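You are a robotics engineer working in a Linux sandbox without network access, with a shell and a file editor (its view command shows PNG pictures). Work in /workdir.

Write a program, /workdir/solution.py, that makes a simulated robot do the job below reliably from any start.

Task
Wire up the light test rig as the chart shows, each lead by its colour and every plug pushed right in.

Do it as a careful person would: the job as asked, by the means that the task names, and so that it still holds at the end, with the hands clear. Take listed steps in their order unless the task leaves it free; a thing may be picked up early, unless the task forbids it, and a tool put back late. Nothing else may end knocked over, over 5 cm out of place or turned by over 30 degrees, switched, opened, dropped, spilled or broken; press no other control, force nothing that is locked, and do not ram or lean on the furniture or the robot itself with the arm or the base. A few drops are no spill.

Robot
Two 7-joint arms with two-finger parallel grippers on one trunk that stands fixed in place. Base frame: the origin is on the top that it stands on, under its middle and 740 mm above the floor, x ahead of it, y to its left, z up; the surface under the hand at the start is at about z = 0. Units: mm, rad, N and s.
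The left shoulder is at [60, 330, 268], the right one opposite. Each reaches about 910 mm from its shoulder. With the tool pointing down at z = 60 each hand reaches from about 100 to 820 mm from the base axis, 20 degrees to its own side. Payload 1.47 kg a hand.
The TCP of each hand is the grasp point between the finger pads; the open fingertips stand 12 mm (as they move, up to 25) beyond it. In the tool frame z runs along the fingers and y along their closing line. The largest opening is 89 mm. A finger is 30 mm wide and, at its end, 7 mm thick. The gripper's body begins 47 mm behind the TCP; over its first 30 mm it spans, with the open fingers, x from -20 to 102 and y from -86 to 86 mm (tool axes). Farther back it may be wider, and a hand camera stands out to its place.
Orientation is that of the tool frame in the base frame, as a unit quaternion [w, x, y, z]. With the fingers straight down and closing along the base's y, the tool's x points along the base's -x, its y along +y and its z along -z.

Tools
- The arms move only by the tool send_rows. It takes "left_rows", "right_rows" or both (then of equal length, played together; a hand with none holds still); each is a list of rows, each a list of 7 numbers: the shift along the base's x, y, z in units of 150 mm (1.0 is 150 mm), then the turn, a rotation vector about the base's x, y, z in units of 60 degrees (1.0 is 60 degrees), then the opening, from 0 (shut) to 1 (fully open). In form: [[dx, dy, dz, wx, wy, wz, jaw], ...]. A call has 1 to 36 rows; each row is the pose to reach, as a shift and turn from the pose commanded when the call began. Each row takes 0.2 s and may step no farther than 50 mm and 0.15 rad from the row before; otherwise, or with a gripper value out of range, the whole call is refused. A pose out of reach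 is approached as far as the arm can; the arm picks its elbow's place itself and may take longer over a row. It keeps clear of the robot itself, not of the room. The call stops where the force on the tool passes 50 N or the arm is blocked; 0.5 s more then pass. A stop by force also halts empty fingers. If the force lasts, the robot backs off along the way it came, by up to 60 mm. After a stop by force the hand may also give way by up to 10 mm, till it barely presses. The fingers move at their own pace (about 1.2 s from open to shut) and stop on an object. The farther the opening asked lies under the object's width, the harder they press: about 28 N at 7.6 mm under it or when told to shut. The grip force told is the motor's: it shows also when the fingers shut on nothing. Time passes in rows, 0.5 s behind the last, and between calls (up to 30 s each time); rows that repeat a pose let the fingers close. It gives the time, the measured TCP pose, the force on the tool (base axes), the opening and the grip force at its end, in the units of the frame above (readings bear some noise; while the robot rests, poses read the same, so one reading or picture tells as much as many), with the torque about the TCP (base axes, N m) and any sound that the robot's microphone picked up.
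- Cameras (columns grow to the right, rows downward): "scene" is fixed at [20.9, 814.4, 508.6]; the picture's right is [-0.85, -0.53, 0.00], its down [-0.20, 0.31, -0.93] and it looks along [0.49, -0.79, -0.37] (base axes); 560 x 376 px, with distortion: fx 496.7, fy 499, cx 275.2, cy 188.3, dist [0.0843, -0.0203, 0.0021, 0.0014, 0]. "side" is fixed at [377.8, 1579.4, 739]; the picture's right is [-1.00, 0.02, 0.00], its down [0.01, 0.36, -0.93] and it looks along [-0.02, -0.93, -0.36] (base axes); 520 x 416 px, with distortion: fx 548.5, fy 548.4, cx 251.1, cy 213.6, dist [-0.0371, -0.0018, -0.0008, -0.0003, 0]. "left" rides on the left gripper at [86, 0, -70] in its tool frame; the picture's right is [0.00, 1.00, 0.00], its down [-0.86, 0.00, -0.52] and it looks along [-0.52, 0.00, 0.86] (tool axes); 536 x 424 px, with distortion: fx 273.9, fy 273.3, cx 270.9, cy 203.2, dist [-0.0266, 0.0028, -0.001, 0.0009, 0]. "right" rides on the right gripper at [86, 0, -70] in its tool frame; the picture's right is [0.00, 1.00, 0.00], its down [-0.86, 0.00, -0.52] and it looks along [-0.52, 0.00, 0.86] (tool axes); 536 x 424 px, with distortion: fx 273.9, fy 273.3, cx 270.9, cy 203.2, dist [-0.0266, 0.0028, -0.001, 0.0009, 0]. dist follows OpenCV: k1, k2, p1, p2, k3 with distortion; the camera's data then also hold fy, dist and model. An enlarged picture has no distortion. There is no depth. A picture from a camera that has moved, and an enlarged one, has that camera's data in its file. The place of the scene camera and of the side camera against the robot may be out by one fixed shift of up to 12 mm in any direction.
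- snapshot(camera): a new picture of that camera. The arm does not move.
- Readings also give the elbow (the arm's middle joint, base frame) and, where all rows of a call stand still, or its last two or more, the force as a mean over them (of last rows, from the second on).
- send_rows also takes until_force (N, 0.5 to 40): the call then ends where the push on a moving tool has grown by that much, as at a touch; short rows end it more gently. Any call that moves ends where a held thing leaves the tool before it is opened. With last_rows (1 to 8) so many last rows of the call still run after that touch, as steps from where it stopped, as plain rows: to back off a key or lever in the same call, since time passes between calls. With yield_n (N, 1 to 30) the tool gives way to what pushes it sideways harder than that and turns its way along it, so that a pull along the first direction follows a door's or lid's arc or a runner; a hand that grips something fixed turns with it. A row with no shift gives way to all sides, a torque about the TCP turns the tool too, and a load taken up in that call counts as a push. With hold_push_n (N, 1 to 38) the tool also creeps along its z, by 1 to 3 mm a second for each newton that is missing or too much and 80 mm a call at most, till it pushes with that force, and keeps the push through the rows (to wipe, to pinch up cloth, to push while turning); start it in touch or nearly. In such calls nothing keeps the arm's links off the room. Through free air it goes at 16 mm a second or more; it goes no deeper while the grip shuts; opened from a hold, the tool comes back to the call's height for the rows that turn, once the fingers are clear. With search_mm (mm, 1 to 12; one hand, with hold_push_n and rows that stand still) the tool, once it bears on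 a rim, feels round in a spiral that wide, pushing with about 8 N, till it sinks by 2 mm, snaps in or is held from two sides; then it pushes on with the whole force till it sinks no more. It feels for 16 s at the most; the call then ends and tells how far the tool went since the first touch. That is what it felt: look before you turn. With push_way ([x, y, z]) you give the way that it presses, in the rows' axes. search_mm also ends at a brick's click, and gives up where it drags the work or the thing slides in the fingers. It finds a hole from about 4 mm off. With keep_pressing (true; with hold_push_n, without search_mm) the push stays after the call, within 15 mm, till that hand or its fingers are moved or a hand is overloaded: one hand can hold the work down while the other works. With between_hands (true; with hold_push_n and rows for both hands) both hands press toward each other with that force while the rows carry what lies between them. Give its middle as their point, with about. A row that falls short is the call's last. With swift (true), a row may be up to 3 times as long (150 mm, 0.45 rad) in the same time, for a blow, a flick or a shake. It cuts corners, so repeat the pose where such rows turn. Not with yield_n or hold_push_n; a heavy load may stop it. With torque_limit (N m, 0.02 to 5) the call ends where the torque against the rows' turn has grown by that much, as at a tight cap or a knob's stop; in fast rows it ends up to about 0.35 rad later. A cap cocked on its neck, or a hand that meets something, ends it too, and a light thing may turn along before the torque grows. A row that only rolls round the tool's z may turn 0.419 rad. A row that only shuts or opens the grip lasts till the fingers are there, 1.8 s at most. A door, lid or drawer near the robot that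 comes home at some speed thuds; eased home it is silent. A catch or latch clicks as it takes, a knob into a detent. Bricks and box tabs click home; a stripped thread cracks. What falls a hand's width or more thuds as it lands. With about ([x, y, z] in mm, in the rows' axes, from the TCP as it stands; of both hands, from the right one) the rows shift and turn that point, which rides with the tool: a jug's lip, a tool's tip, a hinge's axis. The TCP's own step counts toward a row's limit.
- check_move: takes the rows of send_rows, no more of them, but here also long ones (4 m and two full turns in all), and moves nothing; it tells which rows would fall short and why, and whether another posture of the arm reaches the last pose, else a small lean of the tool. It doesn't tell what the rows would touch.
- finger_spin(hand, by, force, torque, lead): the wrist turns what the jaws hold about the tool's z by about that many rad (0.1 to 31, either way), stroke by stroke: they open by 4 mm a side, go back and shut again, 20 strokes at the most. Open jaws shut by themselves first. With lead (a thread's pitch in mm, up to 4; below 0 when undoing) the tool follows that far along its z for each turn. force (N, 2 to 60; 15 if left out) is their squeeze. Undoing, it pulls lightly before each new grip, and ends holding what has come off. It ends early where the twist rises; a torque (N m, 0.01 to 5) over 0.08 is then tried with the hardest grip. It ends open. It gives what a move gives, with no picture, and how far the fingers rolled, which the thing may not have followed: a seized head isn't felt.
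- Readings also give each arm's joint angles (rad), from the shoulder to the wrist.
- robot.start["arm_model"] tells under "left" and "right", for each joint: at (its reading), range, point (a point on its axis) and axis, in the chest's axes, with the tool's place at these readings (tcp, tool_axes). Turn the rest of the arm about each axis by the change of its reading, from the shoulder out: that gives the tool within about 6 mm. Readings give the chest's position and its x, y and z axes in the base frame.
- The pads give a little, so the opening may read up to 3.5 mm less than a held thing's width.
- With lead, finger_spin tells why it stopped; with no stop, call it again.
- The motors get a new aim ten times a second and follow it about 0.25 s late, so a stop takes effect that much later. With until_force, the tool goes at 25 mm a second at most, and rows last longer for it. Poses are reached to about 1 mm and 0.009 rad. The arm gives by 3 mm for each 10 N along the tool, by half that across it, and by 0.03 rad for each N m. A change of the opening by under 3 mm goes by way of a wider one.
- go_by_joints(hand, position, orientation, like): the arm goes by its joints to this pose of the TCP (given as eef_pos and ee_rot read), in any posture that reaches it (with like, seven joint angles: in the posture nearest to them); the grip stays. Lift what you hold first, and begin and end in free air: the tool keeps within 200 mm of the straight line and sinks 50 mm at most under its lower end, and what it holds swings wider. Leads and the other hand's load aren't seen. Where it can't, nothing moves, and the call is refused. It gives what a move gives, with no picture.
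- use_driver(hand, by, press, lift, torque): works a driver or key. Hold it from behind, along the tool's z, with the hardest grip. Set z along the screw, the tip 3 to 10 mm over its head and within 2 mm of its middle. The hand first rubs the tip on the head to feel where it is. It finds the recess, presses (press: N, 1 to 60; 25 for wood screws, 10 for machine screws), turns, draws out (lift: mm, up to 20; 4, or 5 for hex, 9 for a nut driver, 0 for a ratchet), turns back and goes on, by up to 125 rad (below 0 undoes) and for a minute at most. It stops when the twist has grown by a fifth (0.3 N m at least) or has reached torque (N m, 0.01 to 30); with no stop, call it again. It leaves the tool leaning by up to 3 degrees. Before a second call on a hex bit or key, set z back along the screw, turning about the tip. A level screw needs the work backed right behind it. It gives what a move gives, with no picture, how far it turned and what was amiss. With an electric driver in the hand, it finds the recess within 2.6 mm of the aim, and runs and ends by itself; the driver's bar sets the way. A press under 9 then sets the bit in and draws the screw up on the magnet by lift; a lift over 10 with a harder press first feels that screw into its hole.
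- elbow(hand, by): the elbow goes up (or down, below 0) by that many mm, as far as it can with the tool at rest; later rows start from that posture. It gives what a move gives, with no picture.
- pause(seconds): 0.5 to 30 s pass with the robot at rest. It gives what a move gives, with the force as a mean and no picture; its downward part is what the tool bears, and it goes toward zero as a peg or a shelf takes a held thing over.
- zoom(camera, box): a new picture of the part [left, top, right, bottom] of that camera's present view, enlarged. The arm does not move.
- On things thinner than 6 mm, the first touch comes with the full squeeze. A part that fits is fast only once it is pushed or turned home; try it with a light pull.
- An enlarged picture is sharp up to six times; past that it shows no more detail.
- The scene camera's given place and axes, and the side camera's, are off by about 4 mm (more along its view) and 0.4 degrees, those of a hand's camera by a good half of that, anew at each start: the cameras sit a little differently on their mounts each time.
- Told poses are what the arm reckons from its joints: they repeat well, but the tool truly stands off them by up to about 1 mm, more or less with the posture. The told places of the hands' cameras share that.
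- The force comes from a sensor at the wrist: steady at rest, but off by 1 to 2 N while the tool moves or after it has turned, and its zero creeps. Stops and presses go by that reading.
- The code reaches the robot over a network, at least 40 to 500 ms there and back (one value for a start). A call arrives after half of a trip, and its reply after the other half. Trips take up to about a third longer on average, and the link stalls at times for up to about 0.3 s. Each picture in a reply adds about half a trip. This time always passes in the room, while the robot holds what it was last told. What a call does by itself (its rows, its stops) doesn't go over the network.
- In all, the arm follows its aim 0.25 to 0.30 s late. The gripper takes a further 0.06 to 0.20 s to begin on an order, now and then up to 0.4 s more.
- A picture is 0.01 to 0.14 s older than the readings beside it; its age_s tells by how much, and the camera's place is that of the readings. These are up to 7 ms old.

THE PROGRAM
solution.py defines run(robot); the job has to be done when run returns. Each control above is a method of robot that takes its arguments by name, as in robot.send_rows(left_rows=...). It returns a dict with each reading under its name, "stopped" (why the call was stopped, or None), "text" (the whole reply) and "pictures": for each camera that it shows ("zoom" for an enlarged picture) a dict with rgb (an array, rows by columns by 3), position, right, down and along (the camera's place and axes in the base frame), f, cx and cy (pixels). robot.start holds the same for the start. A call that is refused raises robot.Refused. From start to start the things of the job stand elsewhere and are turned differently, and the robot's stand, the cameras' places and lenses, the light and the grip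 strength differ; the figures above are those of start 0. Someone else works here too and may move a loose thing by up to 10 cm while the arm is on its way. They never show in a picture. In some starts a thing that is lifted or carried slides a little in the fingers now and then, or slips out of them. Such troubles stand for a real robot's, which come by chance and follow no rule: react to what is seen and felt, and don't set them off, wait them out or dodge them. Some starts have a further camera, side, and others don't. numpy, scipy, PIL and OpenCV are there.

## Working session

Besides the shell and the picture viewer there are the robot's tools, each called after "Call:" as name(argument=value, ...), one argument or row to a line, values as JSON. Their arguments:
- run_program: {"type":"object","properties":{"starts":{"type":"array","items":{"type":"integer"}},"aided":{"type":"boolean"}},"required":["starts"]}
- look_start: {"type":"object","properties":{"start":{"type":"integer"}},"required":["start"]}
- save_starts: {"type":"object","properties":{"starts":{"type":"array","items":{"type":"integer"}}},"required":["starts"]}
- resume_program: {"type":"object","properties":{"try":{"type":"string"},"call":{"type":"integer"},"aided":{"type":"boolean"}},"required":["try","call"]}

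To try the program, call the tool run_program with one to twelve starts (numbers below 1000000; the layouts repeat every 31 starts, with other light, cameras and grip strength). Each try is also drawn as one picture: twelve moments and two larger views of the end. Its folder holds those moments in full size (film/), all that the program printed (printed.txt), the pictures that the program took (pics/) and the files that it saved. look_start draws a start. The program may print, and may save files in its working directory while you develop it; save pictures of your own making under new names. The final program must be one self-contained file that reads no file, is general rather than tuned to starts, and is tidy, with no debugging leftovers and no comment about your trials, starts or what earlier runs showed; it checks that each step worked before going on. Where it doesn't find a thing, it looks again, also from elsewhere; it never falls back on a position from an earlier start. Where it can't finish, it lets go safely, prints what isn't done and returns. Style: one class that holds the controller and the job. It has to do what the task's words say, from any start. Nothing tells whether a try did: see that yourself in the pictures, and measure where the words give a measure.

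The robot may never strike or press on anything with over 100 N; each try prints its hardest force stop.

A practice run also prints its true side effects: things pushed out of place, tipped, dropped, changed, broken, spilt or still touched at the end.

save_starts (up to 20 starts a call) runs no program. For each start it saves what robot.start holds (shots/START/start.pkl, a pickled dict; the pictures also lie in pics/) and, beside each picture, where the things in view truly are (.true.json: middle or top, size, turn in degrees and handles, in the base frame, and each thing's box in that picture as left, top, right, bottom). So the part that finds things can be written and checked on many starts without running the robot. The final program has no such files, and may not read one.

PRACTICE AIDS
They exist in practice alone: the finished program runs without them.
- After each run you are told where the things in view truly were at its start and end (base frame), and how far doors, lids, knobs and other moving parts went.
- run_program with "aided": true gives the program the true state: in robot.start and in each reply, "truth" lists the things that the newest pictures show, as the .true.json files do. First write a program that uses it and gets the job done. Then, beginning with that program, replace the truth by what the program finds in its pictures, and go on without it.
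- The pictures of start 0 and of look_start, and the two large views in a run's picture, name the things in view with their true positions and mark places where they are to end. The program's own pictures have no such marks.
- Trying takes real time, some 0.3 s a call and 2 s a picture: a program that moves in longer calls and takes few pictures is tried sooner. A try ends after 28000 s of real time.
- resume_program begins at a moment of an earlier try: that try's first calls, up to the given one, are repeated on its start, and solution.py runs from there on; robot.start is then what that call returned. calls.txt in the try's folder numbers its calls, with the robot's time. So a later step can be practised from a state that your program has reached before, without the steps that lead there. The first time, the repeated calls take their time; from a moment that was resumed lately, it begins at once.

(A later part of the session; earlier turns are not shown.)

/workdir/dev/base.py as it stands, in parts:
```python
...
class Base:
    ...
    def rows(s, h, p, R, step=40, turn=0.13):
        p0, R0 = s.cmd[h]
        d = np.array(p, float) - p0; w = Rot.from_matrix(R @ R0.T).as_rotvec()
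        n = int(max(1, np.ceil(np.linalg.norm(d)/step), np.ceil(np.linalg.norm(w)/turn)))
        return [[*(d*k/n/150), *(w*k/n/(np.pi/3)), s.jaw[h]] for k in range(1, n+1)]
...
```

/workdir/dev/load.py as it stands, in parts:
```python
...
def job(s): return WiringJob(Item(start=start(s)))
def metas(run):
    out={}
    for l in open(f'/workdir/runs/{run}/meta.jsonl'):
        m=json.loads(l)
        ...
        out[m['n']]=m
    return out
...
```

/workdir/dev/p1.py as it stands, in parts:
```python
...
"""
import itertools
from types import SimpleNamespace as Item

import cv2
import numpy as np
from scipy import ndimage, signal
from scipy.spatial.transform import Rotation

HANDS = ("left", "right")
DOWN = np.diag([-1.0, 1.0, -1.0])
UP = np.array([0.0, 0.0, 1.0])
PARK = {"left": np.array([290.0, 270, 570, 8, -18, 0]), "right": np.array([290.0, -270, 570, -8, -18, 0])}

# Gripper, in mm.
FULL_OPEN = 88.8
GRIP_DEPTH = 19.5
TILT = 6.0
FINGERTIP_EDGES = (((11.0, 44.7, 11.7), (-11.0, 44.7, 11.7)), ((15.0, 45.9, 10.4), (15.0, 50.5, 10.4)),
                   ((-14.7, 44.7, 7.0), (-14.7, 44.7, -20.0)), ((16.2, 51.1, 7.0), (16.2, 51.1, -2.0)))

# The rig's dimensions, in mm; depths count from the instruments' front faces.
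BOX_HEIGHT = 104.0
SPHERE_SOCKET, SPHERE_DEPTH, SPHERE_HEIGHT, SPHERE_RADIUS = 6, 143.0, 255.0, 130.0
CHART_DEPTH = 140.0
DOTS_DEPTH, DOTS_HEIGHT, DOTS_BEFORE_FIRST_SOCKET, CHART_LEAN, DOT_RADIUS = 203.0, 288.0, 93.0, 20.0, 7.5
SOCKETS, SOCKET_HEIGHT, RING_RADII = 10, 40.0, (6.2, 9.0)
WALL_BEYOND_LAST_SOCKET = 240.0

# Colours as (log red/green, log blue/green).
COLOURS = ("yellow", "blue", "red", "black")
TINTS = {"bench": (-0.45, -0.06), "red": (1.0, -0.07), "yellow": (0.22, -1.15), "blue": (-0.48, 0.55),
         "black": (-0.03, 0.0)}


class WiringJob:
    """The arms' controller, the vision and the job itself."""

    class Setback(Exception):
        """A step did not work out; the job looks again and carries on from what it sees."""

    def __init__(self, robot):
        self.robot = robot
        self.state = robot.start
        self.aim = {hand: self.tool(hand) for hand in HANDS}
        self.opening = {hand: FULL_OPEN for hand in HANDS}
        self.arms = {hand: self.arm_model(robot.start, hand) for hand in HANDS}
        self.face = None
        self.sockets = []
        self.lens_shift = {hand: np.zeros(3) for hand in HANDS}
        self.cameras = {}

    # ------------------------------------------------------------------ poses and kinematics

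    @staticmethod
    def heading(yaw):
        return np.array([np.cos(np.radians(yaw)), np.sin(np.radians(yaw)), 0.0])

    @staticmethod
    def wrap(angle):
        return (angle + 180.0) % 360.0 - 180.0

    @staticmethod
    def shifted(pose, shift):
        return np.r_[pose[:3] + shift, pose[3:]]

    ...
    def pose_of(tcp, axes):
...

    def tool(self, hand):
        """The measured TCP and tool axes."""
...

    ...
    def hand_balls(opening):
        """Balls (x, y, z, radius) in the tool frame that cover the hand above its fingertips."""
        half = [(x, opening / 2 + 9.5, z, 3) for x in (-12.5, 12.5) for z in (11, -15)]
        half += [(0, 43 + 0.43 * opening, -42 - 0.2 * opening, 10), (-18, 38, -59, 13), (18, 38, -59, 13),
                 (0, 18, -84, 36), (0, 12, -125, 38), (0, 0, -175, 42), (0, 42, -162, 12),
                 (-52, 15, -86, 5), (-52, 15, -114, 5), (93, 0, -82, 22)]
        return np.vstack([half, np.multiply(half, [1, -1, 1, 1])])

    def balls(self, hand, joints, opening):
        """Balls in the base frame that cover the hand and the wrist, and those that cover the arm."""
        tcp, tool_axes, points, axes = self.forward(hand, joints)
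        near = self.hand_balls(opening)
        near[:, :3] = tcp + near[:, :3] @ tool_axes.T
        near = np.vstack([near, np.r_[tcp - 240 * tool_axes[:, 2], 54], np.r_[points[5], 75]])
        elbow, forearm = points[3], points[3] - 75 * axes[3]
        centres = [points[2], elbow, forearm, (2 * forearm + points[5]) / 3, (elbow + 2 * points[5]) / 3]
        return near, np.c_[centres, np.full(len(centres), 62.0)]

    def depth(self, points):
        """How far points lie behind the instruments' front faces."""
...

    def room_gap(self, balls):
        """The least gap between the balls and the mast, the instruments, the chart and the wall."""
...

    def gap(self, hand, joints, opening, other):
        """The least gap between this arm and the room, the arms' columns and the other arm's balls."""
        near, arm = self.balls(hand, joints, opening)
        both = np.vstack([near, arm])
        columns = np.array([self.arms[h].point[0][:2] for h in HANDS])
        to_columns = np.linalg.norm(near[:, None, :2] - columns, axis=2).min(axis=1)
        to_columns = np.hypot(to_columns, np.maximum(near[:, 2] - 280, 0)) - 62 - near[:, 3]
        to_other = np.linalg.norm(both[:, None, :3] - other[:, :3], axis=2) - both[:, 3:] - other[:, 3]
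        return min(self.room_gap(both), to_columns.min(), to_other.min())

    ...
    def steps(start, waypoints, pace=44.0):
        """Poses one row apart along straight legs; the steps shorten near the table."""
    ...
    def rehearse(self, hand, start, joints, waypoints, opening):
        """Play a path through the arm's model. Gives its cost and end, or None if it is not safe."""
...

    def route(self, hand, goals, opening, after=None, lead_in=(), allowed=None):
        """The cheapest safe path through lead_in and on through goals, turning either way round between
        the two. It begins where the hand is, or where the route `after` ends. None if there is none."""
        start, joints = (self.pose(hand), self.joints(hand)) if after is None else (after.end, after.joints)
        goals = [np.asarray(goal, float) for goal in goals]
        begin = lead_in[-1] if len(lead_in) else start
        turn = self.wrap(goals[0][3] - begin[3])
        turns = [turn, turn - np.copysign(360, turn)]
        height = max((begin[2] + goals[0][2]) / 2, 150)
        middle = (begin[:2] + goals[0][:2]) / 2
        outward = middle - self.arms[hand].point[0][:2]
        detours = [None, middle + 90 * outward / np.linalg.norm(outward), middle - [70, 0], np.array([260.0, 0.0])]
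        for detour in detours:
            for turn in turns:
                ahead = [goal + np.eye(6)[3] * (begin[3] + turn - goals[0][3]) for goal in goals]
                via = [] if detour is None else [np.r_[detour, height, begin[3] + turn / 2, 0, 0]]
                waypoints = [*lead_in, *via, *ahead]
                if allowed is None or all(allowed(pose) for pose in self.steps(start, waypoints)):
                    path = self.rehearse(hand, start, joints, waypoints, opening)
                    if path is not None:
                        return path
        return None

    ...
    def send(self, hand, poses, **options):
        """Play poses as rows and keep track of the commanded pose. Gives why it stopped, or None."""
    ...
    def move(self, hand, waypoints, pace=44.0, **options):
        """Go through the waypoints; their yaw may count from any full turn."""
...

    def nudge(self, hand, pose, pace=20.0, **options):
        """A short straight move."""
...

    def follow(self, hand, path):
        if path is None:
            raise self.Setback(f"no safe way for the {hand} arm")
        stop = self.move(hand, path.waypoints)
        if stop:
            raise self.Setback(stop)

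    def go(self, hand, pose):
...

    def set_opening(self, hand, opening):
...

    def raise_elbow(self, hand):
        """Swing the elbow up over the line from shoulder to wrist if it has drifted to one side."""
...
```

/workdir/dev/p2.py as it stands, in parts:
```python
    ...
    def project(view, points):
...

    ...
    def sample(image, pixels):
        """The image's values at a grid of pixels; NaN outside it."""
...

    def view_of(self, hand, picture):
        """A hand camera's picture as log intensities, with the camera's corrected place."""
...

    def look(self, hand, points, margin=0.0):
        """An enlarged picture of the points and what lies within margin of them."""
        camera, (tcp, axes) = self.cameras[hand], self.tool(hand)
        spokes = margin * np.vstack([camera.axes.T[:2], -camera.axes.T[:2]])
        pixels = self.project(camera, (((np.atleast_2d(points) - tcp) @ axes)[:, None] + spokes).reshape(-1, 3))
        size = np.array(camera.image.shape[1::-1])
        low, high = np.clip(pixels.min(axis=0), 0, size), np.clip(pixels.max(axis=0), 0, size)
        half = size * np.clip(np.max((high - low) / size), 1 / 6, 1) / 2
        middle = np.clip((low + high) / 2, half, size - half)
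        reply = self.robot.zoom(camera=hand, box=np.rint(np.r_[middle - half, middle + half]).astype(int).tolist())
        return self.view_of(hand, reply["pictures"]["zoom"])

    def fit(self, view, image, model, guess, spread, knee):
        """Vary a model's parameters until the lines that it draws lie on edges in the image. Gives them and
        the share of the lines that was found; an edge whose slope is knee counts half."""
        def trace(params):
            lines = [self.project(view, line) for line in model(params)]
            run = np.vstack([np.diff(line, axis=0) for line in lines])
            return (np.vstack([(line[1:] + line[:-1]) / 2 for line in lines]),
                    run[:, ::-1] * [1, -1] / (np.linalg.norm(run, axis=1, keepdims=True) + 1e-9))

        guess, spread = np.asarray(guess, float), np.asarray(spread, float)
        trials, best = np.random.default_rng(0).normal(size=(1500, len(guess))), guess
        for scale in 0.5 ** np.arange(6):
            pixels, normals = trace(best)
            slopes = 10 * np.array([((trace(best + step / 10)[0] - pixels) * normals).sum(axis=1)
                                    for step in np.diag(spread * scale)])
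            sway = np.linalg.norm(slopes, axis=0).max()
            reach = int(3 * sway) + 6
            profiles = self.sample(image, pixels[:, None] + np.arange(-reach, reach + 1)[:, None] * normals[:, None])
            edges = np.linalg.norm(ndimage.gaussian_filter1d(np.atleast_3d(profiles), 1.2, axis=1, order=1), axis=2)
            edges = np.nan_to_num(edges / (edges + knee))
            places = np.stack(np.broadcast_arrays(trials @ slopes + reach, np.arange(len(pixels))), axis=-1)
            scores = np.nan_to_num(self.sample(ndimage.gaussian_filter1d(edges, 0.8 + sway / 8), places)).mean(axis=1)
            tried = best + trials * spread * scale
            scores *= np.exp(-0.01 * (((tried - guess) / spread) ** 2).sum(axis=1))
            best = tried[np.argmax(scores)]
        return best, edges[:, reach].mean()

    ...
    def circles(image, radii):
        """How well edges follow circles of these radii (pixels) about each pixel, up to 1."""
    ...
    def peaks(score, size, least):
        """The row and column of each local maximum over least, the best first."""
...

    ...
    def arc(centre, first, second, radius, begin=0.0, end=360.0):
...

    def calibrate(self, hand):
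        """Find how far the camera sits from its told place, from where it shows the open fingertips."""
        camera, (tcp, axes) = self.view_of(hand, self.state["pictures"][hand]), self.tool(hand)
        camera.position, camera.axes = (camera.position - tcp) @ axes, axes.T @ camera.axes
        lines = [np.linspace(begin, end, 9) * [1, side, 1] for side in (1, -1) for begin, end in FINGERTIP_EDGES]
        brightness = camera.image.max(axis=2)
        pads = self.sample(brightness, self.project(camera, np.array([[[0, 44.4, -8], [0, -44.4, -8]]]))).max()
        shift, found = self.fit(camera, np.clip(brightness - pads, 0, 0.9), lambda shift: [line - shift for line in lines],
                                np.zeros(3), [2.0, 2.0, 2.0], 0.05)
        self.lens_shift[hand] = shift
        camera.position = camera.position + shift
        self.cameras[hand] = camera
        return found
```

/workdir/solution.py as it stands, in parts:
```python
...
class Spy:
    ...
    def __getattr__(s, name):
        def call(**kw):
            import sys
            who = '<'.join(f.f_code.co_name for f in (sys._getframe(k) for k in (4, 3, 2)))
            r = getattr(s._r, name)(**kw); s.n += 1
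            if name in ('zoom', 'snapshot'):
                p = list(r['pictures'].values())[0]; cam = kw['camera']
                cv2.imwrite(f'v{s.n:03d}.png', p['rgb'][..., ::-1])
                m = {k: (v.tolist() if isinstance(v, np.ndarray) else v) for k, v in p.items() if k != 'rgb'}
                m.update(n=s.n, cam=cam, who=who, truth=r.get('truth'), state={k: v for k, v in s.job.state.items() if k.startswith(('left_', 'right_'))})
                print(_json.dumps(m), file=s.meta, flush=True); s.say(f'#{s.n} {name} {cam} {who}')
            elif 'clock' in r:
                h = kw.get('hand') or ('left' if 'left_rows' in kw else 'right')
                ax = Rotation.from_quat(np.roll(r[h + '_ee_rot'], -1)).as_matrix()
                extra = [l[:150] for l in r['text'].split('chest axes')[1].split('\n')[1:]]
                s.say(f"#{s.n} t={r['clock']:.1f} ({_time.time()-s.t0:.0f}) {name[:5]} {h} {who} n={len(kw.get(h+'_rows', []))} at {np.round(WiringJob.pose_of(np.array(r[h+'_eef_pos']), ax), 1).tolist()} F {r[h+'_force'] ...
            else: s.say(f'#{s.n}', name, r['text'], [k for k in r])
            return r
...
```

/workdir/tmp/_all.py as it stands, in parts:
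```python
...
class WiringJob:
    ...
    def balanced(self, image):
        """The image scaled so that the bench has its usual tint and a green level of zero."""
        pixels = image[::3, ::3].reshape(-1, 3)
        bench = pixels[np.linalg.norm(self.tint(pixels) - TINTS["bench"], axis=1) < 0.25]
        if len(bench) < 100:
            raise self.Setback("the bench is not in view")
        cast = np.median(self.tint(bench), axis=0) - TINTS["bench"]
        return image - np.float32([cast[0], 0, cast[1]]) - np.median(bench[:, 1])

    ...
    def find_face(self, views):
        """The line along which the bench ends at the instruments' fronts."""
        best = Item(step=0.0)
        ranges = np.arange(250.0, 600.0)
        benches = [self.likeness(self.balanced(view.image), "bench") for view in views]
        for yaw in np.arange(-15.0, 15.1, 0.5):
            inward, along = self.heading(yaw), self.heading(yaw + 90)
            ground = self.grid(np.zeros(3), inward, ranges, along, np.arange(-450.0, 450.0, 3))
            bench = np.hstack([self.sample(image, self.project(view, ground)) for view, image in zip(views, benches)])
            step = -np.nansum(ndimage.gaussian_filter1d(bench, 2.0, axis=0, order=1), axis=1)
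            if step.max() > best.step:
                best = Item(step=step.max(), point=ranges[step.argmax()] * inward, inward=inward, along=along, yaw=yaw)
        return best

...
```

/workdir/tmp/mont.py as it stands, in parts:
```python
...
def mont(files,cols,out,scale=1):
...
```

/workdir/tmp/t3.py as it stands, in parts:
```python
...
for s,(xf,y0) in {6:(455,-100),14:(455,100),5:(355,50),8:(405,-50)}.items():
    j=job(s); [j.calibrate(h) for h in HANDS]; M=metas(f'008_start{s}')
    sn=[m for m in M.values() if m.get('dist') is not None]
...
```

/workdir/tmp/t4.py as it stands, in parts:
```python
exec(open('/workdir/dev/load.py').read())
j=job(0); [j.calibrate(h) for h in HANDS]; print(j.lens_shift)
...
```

View /workdir/tmp/a.png

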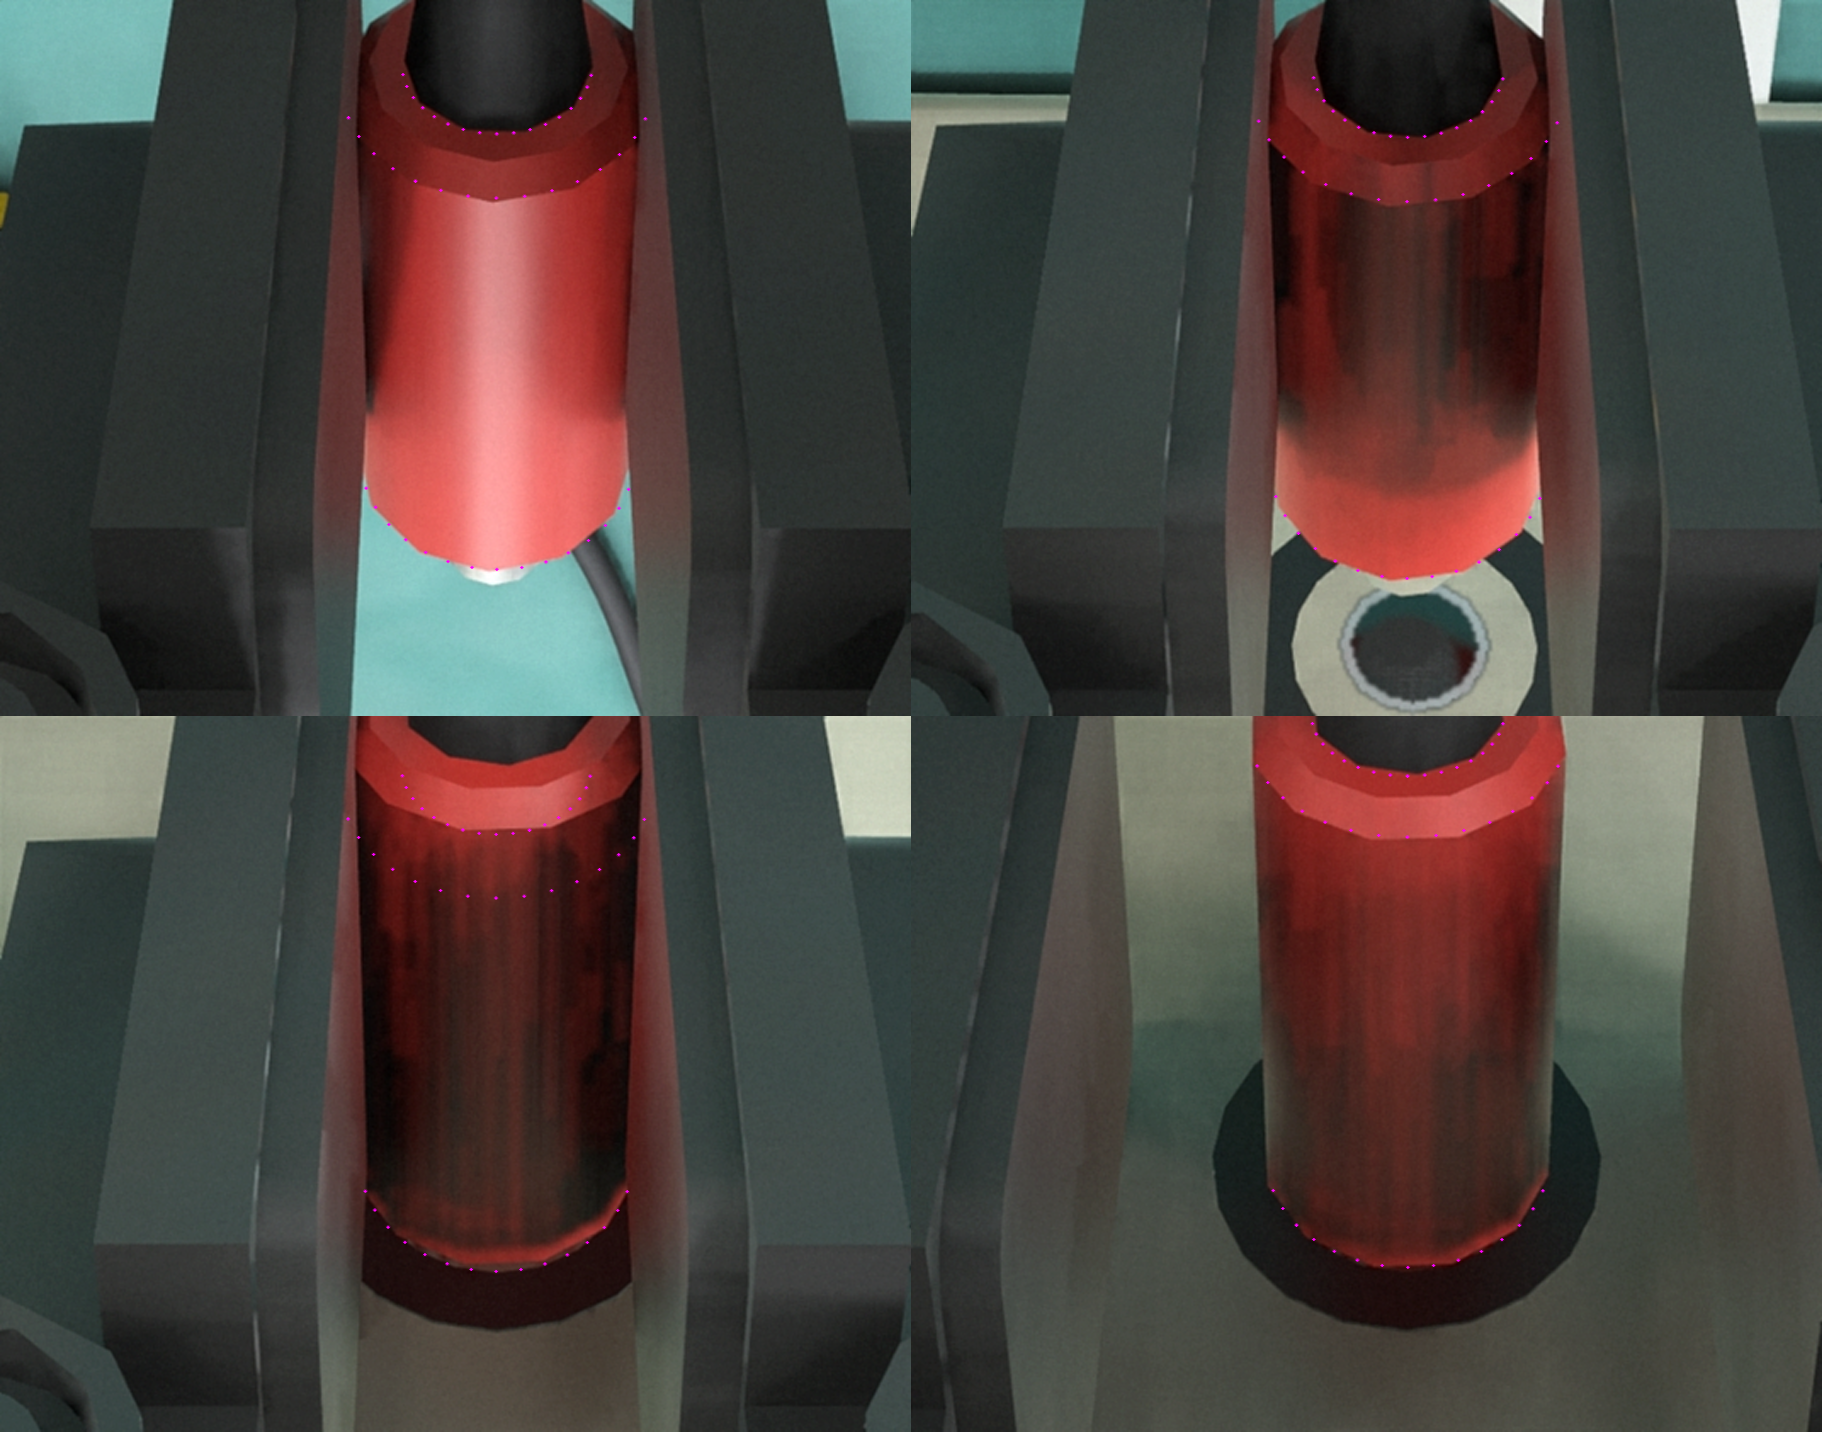

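```bash
cd /workdir && python3 - <<'EOF'
s=open('/workdir/dev/p1.py').read()
a=s.index('import itertools'); b=s.index("class WiringJob")
s=s[:a]+'''import itertools
from types import SimpleNamespace as Item

import cv2
import numpy as np
from scipy import ndimage, signal
from scipy.sparse.csgraph import dijkstra
from scipy.spatial import cKDTree
from scipy.spatial.transform import Rotation

HANDS = ("left", "right")
AHEAD, LEFT, UP = np.eye(3)
DOWN = np.diag([-1.0, 1.0, -1.0])
PARK = {"left": np.array([290.0, 270, 570, 8, -18, 0]), "right": np.array([290.0, -270, 570, -8, -18, 0])}

# The gripper and how it holds a plug; the edges are those of an open fingertip, in the tool frame.
FULL_OPEN, PINCH_OPEN = 88.8, 25.0
GRIP_DEPTH, TIP_BEYOND_GRIP, BARREL_BEYOND_GRIP = 19.5, 5.5, 7.0
TILT, HOVER, PUSH_FORCE = 6.0, 100.0, 18.0
FINGERTIP_EDGES = (((11.3, 44.7, 11.6), (-11.0, 44.7, 11.6)), ((15.3, 45.9, 10.3), (15.3, 50.5, 10.3)),
                   ((-14.4, 44.7, 7.0), (-14.4, 44.7, -20.0)), ((16.5, 51.1, 7.0), (16.5, 51.1, -2.0)))

# The rig and its plugs; depths count from the instruments' fronts.
BOX_HEIGHT = 104.0
SPHERE_SOCKET, SPHERE_DEPTH, SPHERE_HEIGHT, SPHERE_RADIUS = 6, 143.0, 255.0, 130.0
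CHART_DEPTH, CHART_LEAN = 140.0, 20.0
DOTS_DEPTH, DOTS_HEIGHT, DOTS_FROM_FIRST_SOCKET, DOT_RADIUS = 203.0, 283.0, 93.0, 7.5
WALL_BEYOND_LAST_SOCKET, TRAY_BEYOND_FIRST_SOCKET = 240.0, 62.0
SOCKETS, SOCKET_HEIGHT, RING_RADII = 10, 40.5, (6.2, 9.0)
BARREL_RADIUS, BARREL_HALF = 6.9, 14.0
PIN_LENGTH = {"red": 9.5, "yellow": 9.5, "blue": 14.0, "black": 14.0}

# Colours as (log red/green, log blue/green).
COLOURS = tuple(PIN_LENGTH)
TINTS = {"bench": (-0.45, -0.06), "red": (1.0, -0.07), "yellow": (0.22, -1.15), "blue": (-0.48, 0.55),
         "black": (-0.03, 0.0)}


'''+s[b:]
s=s.replace('''    @staticmethod
    def hand_balls(opening):
        """Balls (x, y, z, radius) in the tool frame that cover the hand above its fingertips."""''','''    @staticmethod
    def hand_balls(tcp, axes, opening):
        """Balls (x, y, z, radius) that cover the hand above its fingertips."""''')
s=s.replace('''(-52, 15, -86, 5), (-52, 15, -114, 5), (93, 0, -82, 22)]
        return np.vstack([half, np.multiply(half, [1, -1, 1, 1])])''','''(-52, 15, -86, 5), (-52, 15, -114, 5), (93, 0, -82, 22), (0, 0, -240, 54)]
        balls = np.vstack([half, np.multiply(half, [1, -1, 1, 1])])
        return np.c_[tcp + balls[:, :3] @ axes.T, balls[:, 3]]''')
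s=s.replace('''        near = self.hand_balls(opening)
        near[:, :3] = tcp + near[:, :3] @ tool_axes.T
        near = np.vstack([near, np.r_[tcp - 240 * tool_axes[:, 2], 54], np.r_[points[5], 75]])
''','''        near = np.vstack([self.hand_balls(tcp, tool_axes, opening), np.r_[points[5], 75]])
''')
s=s.replace('''    def gap(self, hand, joints, opening, other):''','''    def fits(self, pose, opening):
        """Whether there is room for a hand at this pose."""
        return self.room_gap(self.hand_balls(*self.frame(pose), opening)) > 3

    def gap(self, hand, joints, opening, other):''')
s=s.replace('''        goals = [np.asarray(goal, float) for goal in goals]
''','''        if not all(self.fits(goal, opening) for goal in goals):
            return None
''')
s=s.replace('''    @staticmethod
    def frame(pose):''','''    def drawn_back(self, pose, distance):
        return self.shifted(pose, -distance * self.frame(pose)[1][:, 2])

    @staticmethod
    def frame(pose):''')
open('/workdir/dev/p1.py','w').write(s)

s=open('/workdir/dev/p2.py').read()
a=s.index('    def fit('); b=s.index("    @staticmethod\n    def circles")
s=s[:a]+'''    def trace(self, view, lines):
        """The middle and the normal of each piece of these polylines, in a picture."""
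        begins = self.project(view, np.vstack([line[:-1] for line in lines]))
        run = self.project(view, np.vstack([line[1:] for line in lines])) - begins
        return begins + run / 2, run[:, ::-1] * [1, -1] / (np.linalg.norm(run, axis=1, keepdims=True) + 1e-9)

    def fit(self, view, image, model, spread, knee):
        """Vary a model's parameters about zero until the lines that it draws lie on edges in the image.
        Gives them and the share of the lines that was found; an edge whose slope is knee counts half."""
        trials = np.random.default_rng(0).normal(size=(500, len(spread)))
        trials[0] = 0
        results = []
        for best in trials[:14]:
            for scale in 0.6 * 0.45 ** np.arange(5):
                pixels, normals = self.trace(view, model(best * spread))
                slopes = np.array([((self.trace(view, model((best + step) * spread))[0] - pixels) * normals).sum(1)
                                   for step in scale * np.eye(len(spread))])
                sway = np.linalg.norm(slopes, axis=0).max()
                offsets = np.arange(-int(3 * sway) - 6, int(3 * sway) + 7)
                profiles = np.atleast_3d(self.sample(image, pixels[:, None] + offsets[:, None] * normals[:, None]))
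                edges = np.linalg.norm(ndimage.gaussian_filter1d(profiles, 1.2, axis=1, order=1), axis=2)
                edges = ndimage.gaussian_filter1d(np.nan_to_num(edges / (edges + knee)), 0.6 + sway / 10)
                places = np.stack(np.broadcast_arrays(trials @ slopes - offsets[0], np.arange(len(pixels))), -1)
                tried = best + scale * trials
                scores = np.nan_to_num(self.sample(edges, places)).mean(axis=1) * np.exp(-0.01 * (tried ** 2).sum(1))
                best = tried[scores.argmax()]
            results.append((best * spread, scores.max()))
        return max(results, key=lambda result: result[1])

    @staticmethod
    def shading(view):
        """A picture's intensities on a scale that keeps the grain of its dark parts small."""
        return np.log(cv2.GaussianBlur(np.exp(view.image), (0, 0), 0.8) + 15)

'''+s[b:]
a=s.index('    def calibrate(')
s=s[:a]+'''    def calibrate(self, hand):
        """Find how far the camera sits from its told place, from where it shows the open fingertips."""
        lines = [np.linspace(begin, end, 9) * [1, side, 1] for side in (1, -1) for begin, end in FINGERTIP_EDGES]
        for tilt in (-40, -30, 20, 45):
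            self.go(hand, np.r_[PARK[hand][:4], tilt, 0])
            camera, (tcp, axes) = self.snapshot(hand), self.tool(hand)
            camera.position, camera.axes = (camera.position - tcp) @ axes, axes.T @ camera.axes
            brightness = camera.image.max(axis=2)
            pads = self.sample(brightness, self.project(camera, np.array([[[0, 45, -8], [0, -45, -8]]]))).max()
            shift, found = self.fit(camera, np.clip(brightness - pads, 0, 0.9),
                                    lambda shift: [line - shift for line in lines], [2.0, 2.0, 2.0], 0.05)
            self.cameras[hand] = camera
            self.note("lens", hand, shift, found)
            if found > 0.55:
                self.lens_shift[hand] = shift
                camera.position += shift
                break
        self.go(hand, PARK[hand])

'''
s=s.replace('''    def look(self, hand, points''','''    def snapshot(self, hand):
        return self.view_of(hand, self.robot.snapshot(camera=hand)["pictures"][hand])

    def look(self, hand, points''')
open('/workdir/dev/p2.py','w').write(s)
EOF
cat > dev/p3.py <<'EOF'
    @staticmethod
    def grid(origin, down, rows, across, columns):
        return origin + rows[:, None, None] * down + columns[:, None] * across

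    def flatten(self, view, grid):
        return self.sample(view.image, self.project(view, grid))

    @staticmethod
    def tint_gap(image, name):
        return np.linalg.norm(image[..., [0, 2]] - image[..., 1:2] - np.float32(TINTS[name]), axis=-1)

    def balanced(self, image):
        """The image scaled so that the bench has its usual tint and a green level of zero."""
        bench = image[self.tint_gap(image, "bench") < 0.25]
        if len(bench) < 100:
            raise self.Setback("the bench is not in view")
        return image - np.median(bench, axis=0) + np.float32([TINTS["bench"][0], 0, TINTS["bench"][1]])

    def likeness(self, image):
        """For each colour, how much each pixel of a balanced map of the bench (1 mm a pixel) has it, 0 to 1."""
        votes = {name: np.exp(-self.tint_gap(image, name).astype(float) ** 2 / 0.08) for name in TINTS}
        total = sum(votes.values())
        shares = {name: np.nan_to_num(votes[name] / total).astype(np.float32) for name in COLOURS}
        level = ndimage.gaussian_filter(np.nan_to_num(image.max(axis=2)), 0.7)
        darker = ndimage.grey_closing(np.minimum(level, 0.1), 25) - level
        neutral = shares.pop("black") * np.clip(1 - 4 * level, 0, 1)
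        coloured = ndimage.maximum_filter(sum(shares.values()), 5)
        shares["black"] = np.maximum(neutral, np.clip(3 * darker - 0.7, 0, 1)) * (1 - coloured)
        return shares

    # ------------------------------------------------------------------ finding the rig

    def find_face(self):
        """The line along which the bench ends at the instruments' fronts."""
        ground = self.grid(np.zeros(3), AHEAD, np.arange(200.0, 620, 2), LEFT, np.arange(-460.0, 460, 2))
        ends = []
        for hand in HANDS:
            bench = ~(self.tint_gap(self.balanced(self.flatten(self.snapshot(hand), ground)), "bench") > 0.16)
            bench = ndimage.grey_closing(bench, (15, 1))
            ends.append(ground[1:][bench[:-1] & ~bench[1:]])
        ends, yaws, ranges = np.vstack(ends), np.arange(-15, 15.1, 0.25), np.arange(250.0, 600.0)
        votes = [np.histogram(ends @ self.heading(yaw), ranges)[0] for yaw in yaws]
        row, column = self.peaks(ndimage.gaussian_filter(np.array(votes, float), (1, 2)), 3, -1)[0]
        inward = self.heading(yaws[row])
        self.face = Item(point=ranges[column] * inward, inward=inward, along=np.cross(UP, inward), yaw=yaws[row])
        self.note("face", self.face.point, self.face.yaw)

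    def facing(self, distance, along, height, tilt):
        """A pose that looks at the rig from a distance in front of it."""
        point = self.face.point - distance * self.face.inward + along * self.face.along + height * UP
        return np.r_[point, self.face.yaw, tilt, 0]

    def find_rings(self, view):
        """The centre and the clearness of each socket's ring in a picture of the instruments' fronts."""
        panel = self.grid(self.face.point, UP, SOCKET_HEIGHT + np.arange(-24, 24, 0.5),
                          self.face.along, view.position @ self.face.along + np.arange(-330, 330, 0.5))
        score = self.circles(self.flatten(view, panel), 2 * np.array(RING_RADII))
        rays = [(panel[place] - view.position, score[place]) for place in self.peaks(score, 81, 0.45)]
        return [Item(point=view.position + ray * (SOCKET_HEIGHT - view.position[2]) / ray[2], score=clearness)
                for ray, clearness in rays]

    @staticmethod
    def distinct(finds, spacing):
        """The best of each group of finds that lie close together."""
        kept = []
        for find in sorted(finds, key=lambda find: -find.score):
            if all(np.linalg.norm(find.point - other.point) > spacing for other in kept):
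                kept.append(find)
        return kept

    def find_sockets(self):
        """The sockets, from left to right."""
        rings = []
        for along in (160, -190, 60, -90, 220, -240):
            hand = HANDS[along < 0]
            self.go(hand, self.facing(100, along, 230, 12))
            rings = self.distinct(rings + self.find_rings(self.snapshot(hand)), 30)
            self.go(hand, PARK[hand])
            if len(rings) >= SOCKETS:
                self.sockets = sorted(rings[:SOCKETS], key=lambda ring: -ring.point @ self.face.along)
                self.face.point += np.median([self.depth(ring.point) for ring in self.sockets]) * self.face.inward
                self.note("sockets", *[(ring.point, ring.score) for ring in self.sockets])
                return
        raise self.Setback("not all sockets were found")

    def read_dots(self, view, middle):
        """The colour of each of the chart's dots, from left to right; None for a socket that stays free."""
        slope = np.cos(np.radians(CHART_LEAN)) * UP + np.sin(np.radians(CHART_LEAN)) * self.face.inward
        image = self.flatten(view, self.grid(middle, slope, np.arange(-45, 45), -self.face.along, np.arange(-220, 220)))
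        dots = self.peaks(self.circles(image, [DOT_RADIUS]), 21, 0.5)
        dots = sorted([dot for dot in dots if abs(dot[0] - dots[0][0]) < 8], key=lambda dot: dot[1])
        ink = ndimage.uniform_filter(np.nan_to_num(image - np.nanmedian(image, axis=(0, 1))), (5, 5, 1))
        return [min(COLOURS, key=lambda name: self.tint_gap(ink[dot], name)) if ink[dot].min() < -0.4 else None
                for dot in dots]

    def read_chart(self):
        """Give each socket the colour of the lead that the chart draws to it."""
        along = self.sockets[0].point @ self.face.along - DOTS_FROM_FIRST_SOCKET
        middle = self.facing(-DOTS_DEPTH, along, DOTS_HEIGHT, 0)[:3]
        for aside, height in ((0, 400), (60, 430), (30, 370)):
            self.go("left", self.facing(min(120, self.face.point[0] - 300), min(along, 160) - aside, height, 45))
            colours = self.read_dots(self.look("left", middle + np.outer([-210, 210], self.face.along)), middle)
            self.note("chart", colours)
            if len(colours) == SOCKETS and all(colours.count(colour) == 2 for colour in COLOURS):
                self.go("left", PARK["left"])
                self.wiring = [Item(point=socket.point, number=number + 1, colour=colour, seated=False)
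                               for number, (socket, colour) in enumerate(zip(self.sockets, colours)) if colour]
                return
        raise self.Setback("the chart could not be read")

    # ------------------------------------------------------------------ finding the leads

    def on_open_bench(self, points):
        """Whether points lie on the part of the bench that the leads may use."""
        along = (points - self.sockets[0].point) @ self.face.along
        beyond = (self.sockets[-1].point - points) @ self.face.along
        return ((self.depth(points) < -3) & (along < TRAY_BEYOND_FIRST_SOCKET) & (beyond < WALL_BEYOND_LAST_SOCKET - 10)
                & (np.hypot(points[..., 0] - 10, points[..., 1]) > 85)
                & (np.hypot(points[..., 0] - 55, abs(points[..., 1]) - 330) > 75))

    def match_plug(self, own, dark, place):
        """The score, place (row, column) and yaw of the plug that best explains the colour around a place."""
        def mean(image, lengths, widths):
            spots = centres[:, None, None] + turns[:, None] * np.add.outer(lengths, 1j * np.array(widths)).ravel()
            values = self.sample(image, np.stack([spots.imag, spots.real], -1).reshape(len(centres), -1, 2))
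            return np.nan_to_num(values).reshape(spots.shape).mean(axis=2)

        shifts, turns = np.arange(-7.5, 8, 1.5), np.exp(1j * np.radians(np.arange(0, 360, 5)))
        centres = np.add.outer(place[0] + shifts, 1j * (place[1] + shifts)).ravel()
        barrel = (mean(own, np.linspace(-12, 12, 7), (-5.5, -2, 2, 5.5)) - 0.25 * mean(own, (-18, 18), (-6.5, 6.5))
                  - 0.5 * mean(own, np.linspace(-12, 12, 5), (-10, 10)))
        tail = (mean(dark, (-17, -19, -21), (-2, 0, 2)) - mean(dark, (17, 19, 21), (-2, 0, 2))
                + mean(own, (-28, -31, -34), (-1.5, 0, 1.5)) - mean(own, (28, 31, 34), (-1.5, 0, 1.5)))
        scores = barrel + 0.2 * tail
        centre, turn = np.unravel_index(scores.argmax(), scores.shape)
        return scores.max(), np.array([centres[centre].real, centres[centre].imag]), np.angle(turns[turn], deg=True)

    def find_leads(self, view, corner, size):
        """The loose plugs on a patch of the bench, and for each colour the points that its lead covers."""
        ground = self.grid(np.r_[corner[:2], BARREL_RADIUS], AHEAD, np.arange(size[0]), LEFT, np.arange(size[1]))
        shares, usable = self.likeness(self.balanced(self.flatten(view, ground))), self.on_open_bench(ground)
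        plugs = []
        for colour in COLOURS:
            for place in self.peaks(ndimage.gaussian_filter(shares[colour], 4) * usable, 9, 0.5)[:25]:
                score, spot, yaw = self.match_plug(shares[colour], shares["black"], place)
                point = ground[0, 0] + np.r_[spot, 0]
                raised = point + (view.position - point) * (SOCKET_HEIGHT - point[2]) / (view.position[2] - point[2])
                seated = [socket for socket in self.wiring if socket.seated
                          and np.linalg.norm(raised + BARREL_HALF * self.face.inward - socket.point) < 14]
                if score > 0.5 and not seated:
                    plugs.append(Item(colour=colour, point=point, yaw=yaw, score=score))
        covered = {colour: ground[::2, ::2][((shares[colour] > 0.5) & usable)[::2, ::2]] for colour in COLOURS}
        return Item(plugs=self.distinct(plugs, 12), covered=covered)

    def survey_bench(self):
        """What the parked hands see of the leads, each on its own side."""
        halves = []
        for hand, side in zip(HANDS, (1, -1)):
            self.park(hand)
            corner = np.array([50.0, min(-50 * side, 560 * side), 0])
            size = np.array([self.face.point[0] - 30, 610, 0])
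            view = self.look(hand, corner + size * [[0, 0, 0], [0, 1, 0], [1, 0, 0], [1, 1, 0]])
            halves.append(self.find_leads(view, corner, size))
        covered = {colour: np.vstack([half.covered[colour][side * half.covered[colour][:, 1] > 0]
                                      for half, side in zip(halves, (1, -1))]) for colour in COLOURS}
        plugs = self.distinct(halves[0].plugs + halves[1].plugs, 12)
        self.note("bench", *[(plug.colour, plug.point[:2], plug.yaw, plug.score) for plug in plugs])
        return Item(plugs=plugs, covered=covered)

    # ------------------------------------------------------------------ close looks

    def outline(self, view, centre, axis):
        """The outline that a plug's barrel shows to a camera."""
        sight = view.position - centre
        side = np.cross(axis, sight) / np.linalg.norm(np.cross(axis, sight))
        top = np.cross(side, axis) * np.copysign(1, -sight @ axis)
        front, rear = (self.arc(centre + end * (BARREL_HALF - 0.8) * axis, end * top, side, BARREL_RADIUS, -90, 90)
                       for end in (1, -1))
        return [front, rear, np.linspace(front[0], rear[0], 15), np.linspace(front[-1], rear[-1], 15)]

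    def rims(self, centre, axis, side):
        """The upper part of each rim of a plug, as seen from behind."""
        top = np.cross(axis, side)
        return [self.arc(centre + along * axis, top, side, radius, -60, 60)
                for along, radius in ((13.3, BARREL_RADIUS), (13.3, BARREL_RADIUS), (-13, BARREL_RADIUS), (-14, 5.8), (-14, 4.2))]

    def refine_plug(self, view, plug):
        """A lying plug's place and yaw from its outline."""
        def model(change):
            return self.outline(view, plug.point + change[:3], self.heading(plug.yaw + change[3]))

        tints = cv2.GaussianBlur(view.image[..., [0, 2]] - view.image[..., 1:2], (0, 0), 1.0)
        knee = 0.12 * np.linalg.norm(np.subtract(TINTS[plug.colour], TINTS["bench"]))
        change, found = self.fit(view, tints, model, [1.5, 1.5, 1.0, 4.0], knee)
        self.note("refine", plug.colour, plug.point, plug.yaw, plug.score, change, found)
        change[:3] += (view.position - plug.point) * -change[2] / (view.position[2] - plug.point[2])
        return Item(colour=plug.colour, point=plug.point + change[:3], yaw=plug.yaw + change[3], score=plug.score)

    def see_hold(self, hand, hold):
        """How the plug now lies in the fingers, given how it lay before."""
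        point, axes = self.pose(hand)[:3], self.tool(hand)[1]
        centre = point + axes @ hold.offset
        view = self.look(hand, centre, 22)
        sight = (centre - view.position) / np.linalg.norm(centre - view.position)
        ways = np.array([np.cross(sight, axes[:, 1]), axes[:, 1], sight])

        def model(change):
            return self.rims(centre + change[:3] @ ways, axes @ self.pin_way(hold.tilt + change[3]), axes[:, 1])

        change, found = self.fit(view, self.shading(view), model, [2.0, 0.6, 1.0, 5.0], 0.04)
        self.note("hold", hold.offset, change, found)
        return Item(offset=(centre + change[:3] @ ways - point) @ axes, tilt=hold.tilt + change[3], found=found)

    def see_socket(self, hand, socket):
        """A socket's centre as this hand's camera has it from close by."""
        view = self.look(hand, socket.point, 20)
        sight = (socket.point - view.position) / np.linalg.norm(socket.point - view.position)
        ways = np.array([self.face.along, UP, sight])

        def model(change):
            return [self.arc(socket.point + change @ ways, UP, self.face.along, radius) for radius in RING_RADII]

        change, found = self.fit(view, self.shading(view), model, [2.5, 2.5, 1.5], 0.04)
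        self.note("socket", socket.number, socket.point, socket.point + change @ ways, found)
        return socket.point + change @ ways, found

    def see_gap(self, hand, socket):
        """The gap between a socket and the barrel of the plug in it; None if it holds no plug."""
        inward, along = self.face.inward, self.face.along
        view = self.look(hand, socket.point - 16 * inward, 26)

        def plug(ring, change):
            axis = inward + change[1] * UP + change[2] * along
            return self.outline(view, ring - (BARREL_HALF + change[0]) * axis, axis)

        def model(change):
            ring = socket.point + change[:3]
            return [self.arc(ring, UP, along, RING_RADII[1], -110, 110)] * 2 + plug(ring, change[3:])

        change, found = self.fit(view, self.shading(view), model, [1.0, 1.0, 1.0, 2.0, 0.03, 0.03], 0.04)
        self.note("gap", socket.number, change, found)
        return change[3] if found > 0.35 else None

EOF
cat > dev/p4.py <<'EOF'
    # ------------------------------------------------------------------ planning

    @staticmethod
    def pin_way(tilt):
        """Where the pin of a plug that was pinched with this tilt points, in the tool frame."""
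        return np.array([-np.cos(np.radians(tilt)), 0.0, np.sin(np.radians(tilt))])

    def holding(self, hold, centre, yaw, roll):
        """The pose that puts the middle of the held barrel at centre, level."""
        pose = np.r_[centre, yaw, hold.tilt, roll]
        return self.shifted(pose, -self.frame(pose)[1] @ hold.offset)

    def pinch(self, plug, roll):
        """The pose and the hold for pinching a lying plug as deeply as the bench lets the fingertips go."""
        tilt, lean = max(TILT - abs(roll) / 2, 0), np.radians(abs(roll))
        lowest = (TIP_BEYOND_GRIP + 0.2 * tilt) * np.cos(lean) + (PINCH_OPEN / 2 + 6.5) * np.sin(lean)
        shallower = (lowest + 0.8 - BARREL_RADIUS) / np.cos(lean)
        hold = Item(offset=BARREL_BEYOND_GRIP * self.pin_way(tilt) + [0, 0, shallower], tilt=tilt)
        return Item(pose=self.holding(hold, plug.point, plug.yaw, roll), hold=hold)

    def crowding(self, bench, pose, inner, outer):
        """How much of any lead (mm2) lies where the fingertips come down and close."""
        points = np.vstack(list(bench.covered.values())) - pose[:3]
        along, across = abs(points @ self.heading(pose[3])), abs(points @ self.heading(pose[3] + 90))
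        return 4 * np.count_nonzero((along < 17) & (across > inner) & (across < outer))

    def lies_free(self, bench, plug):
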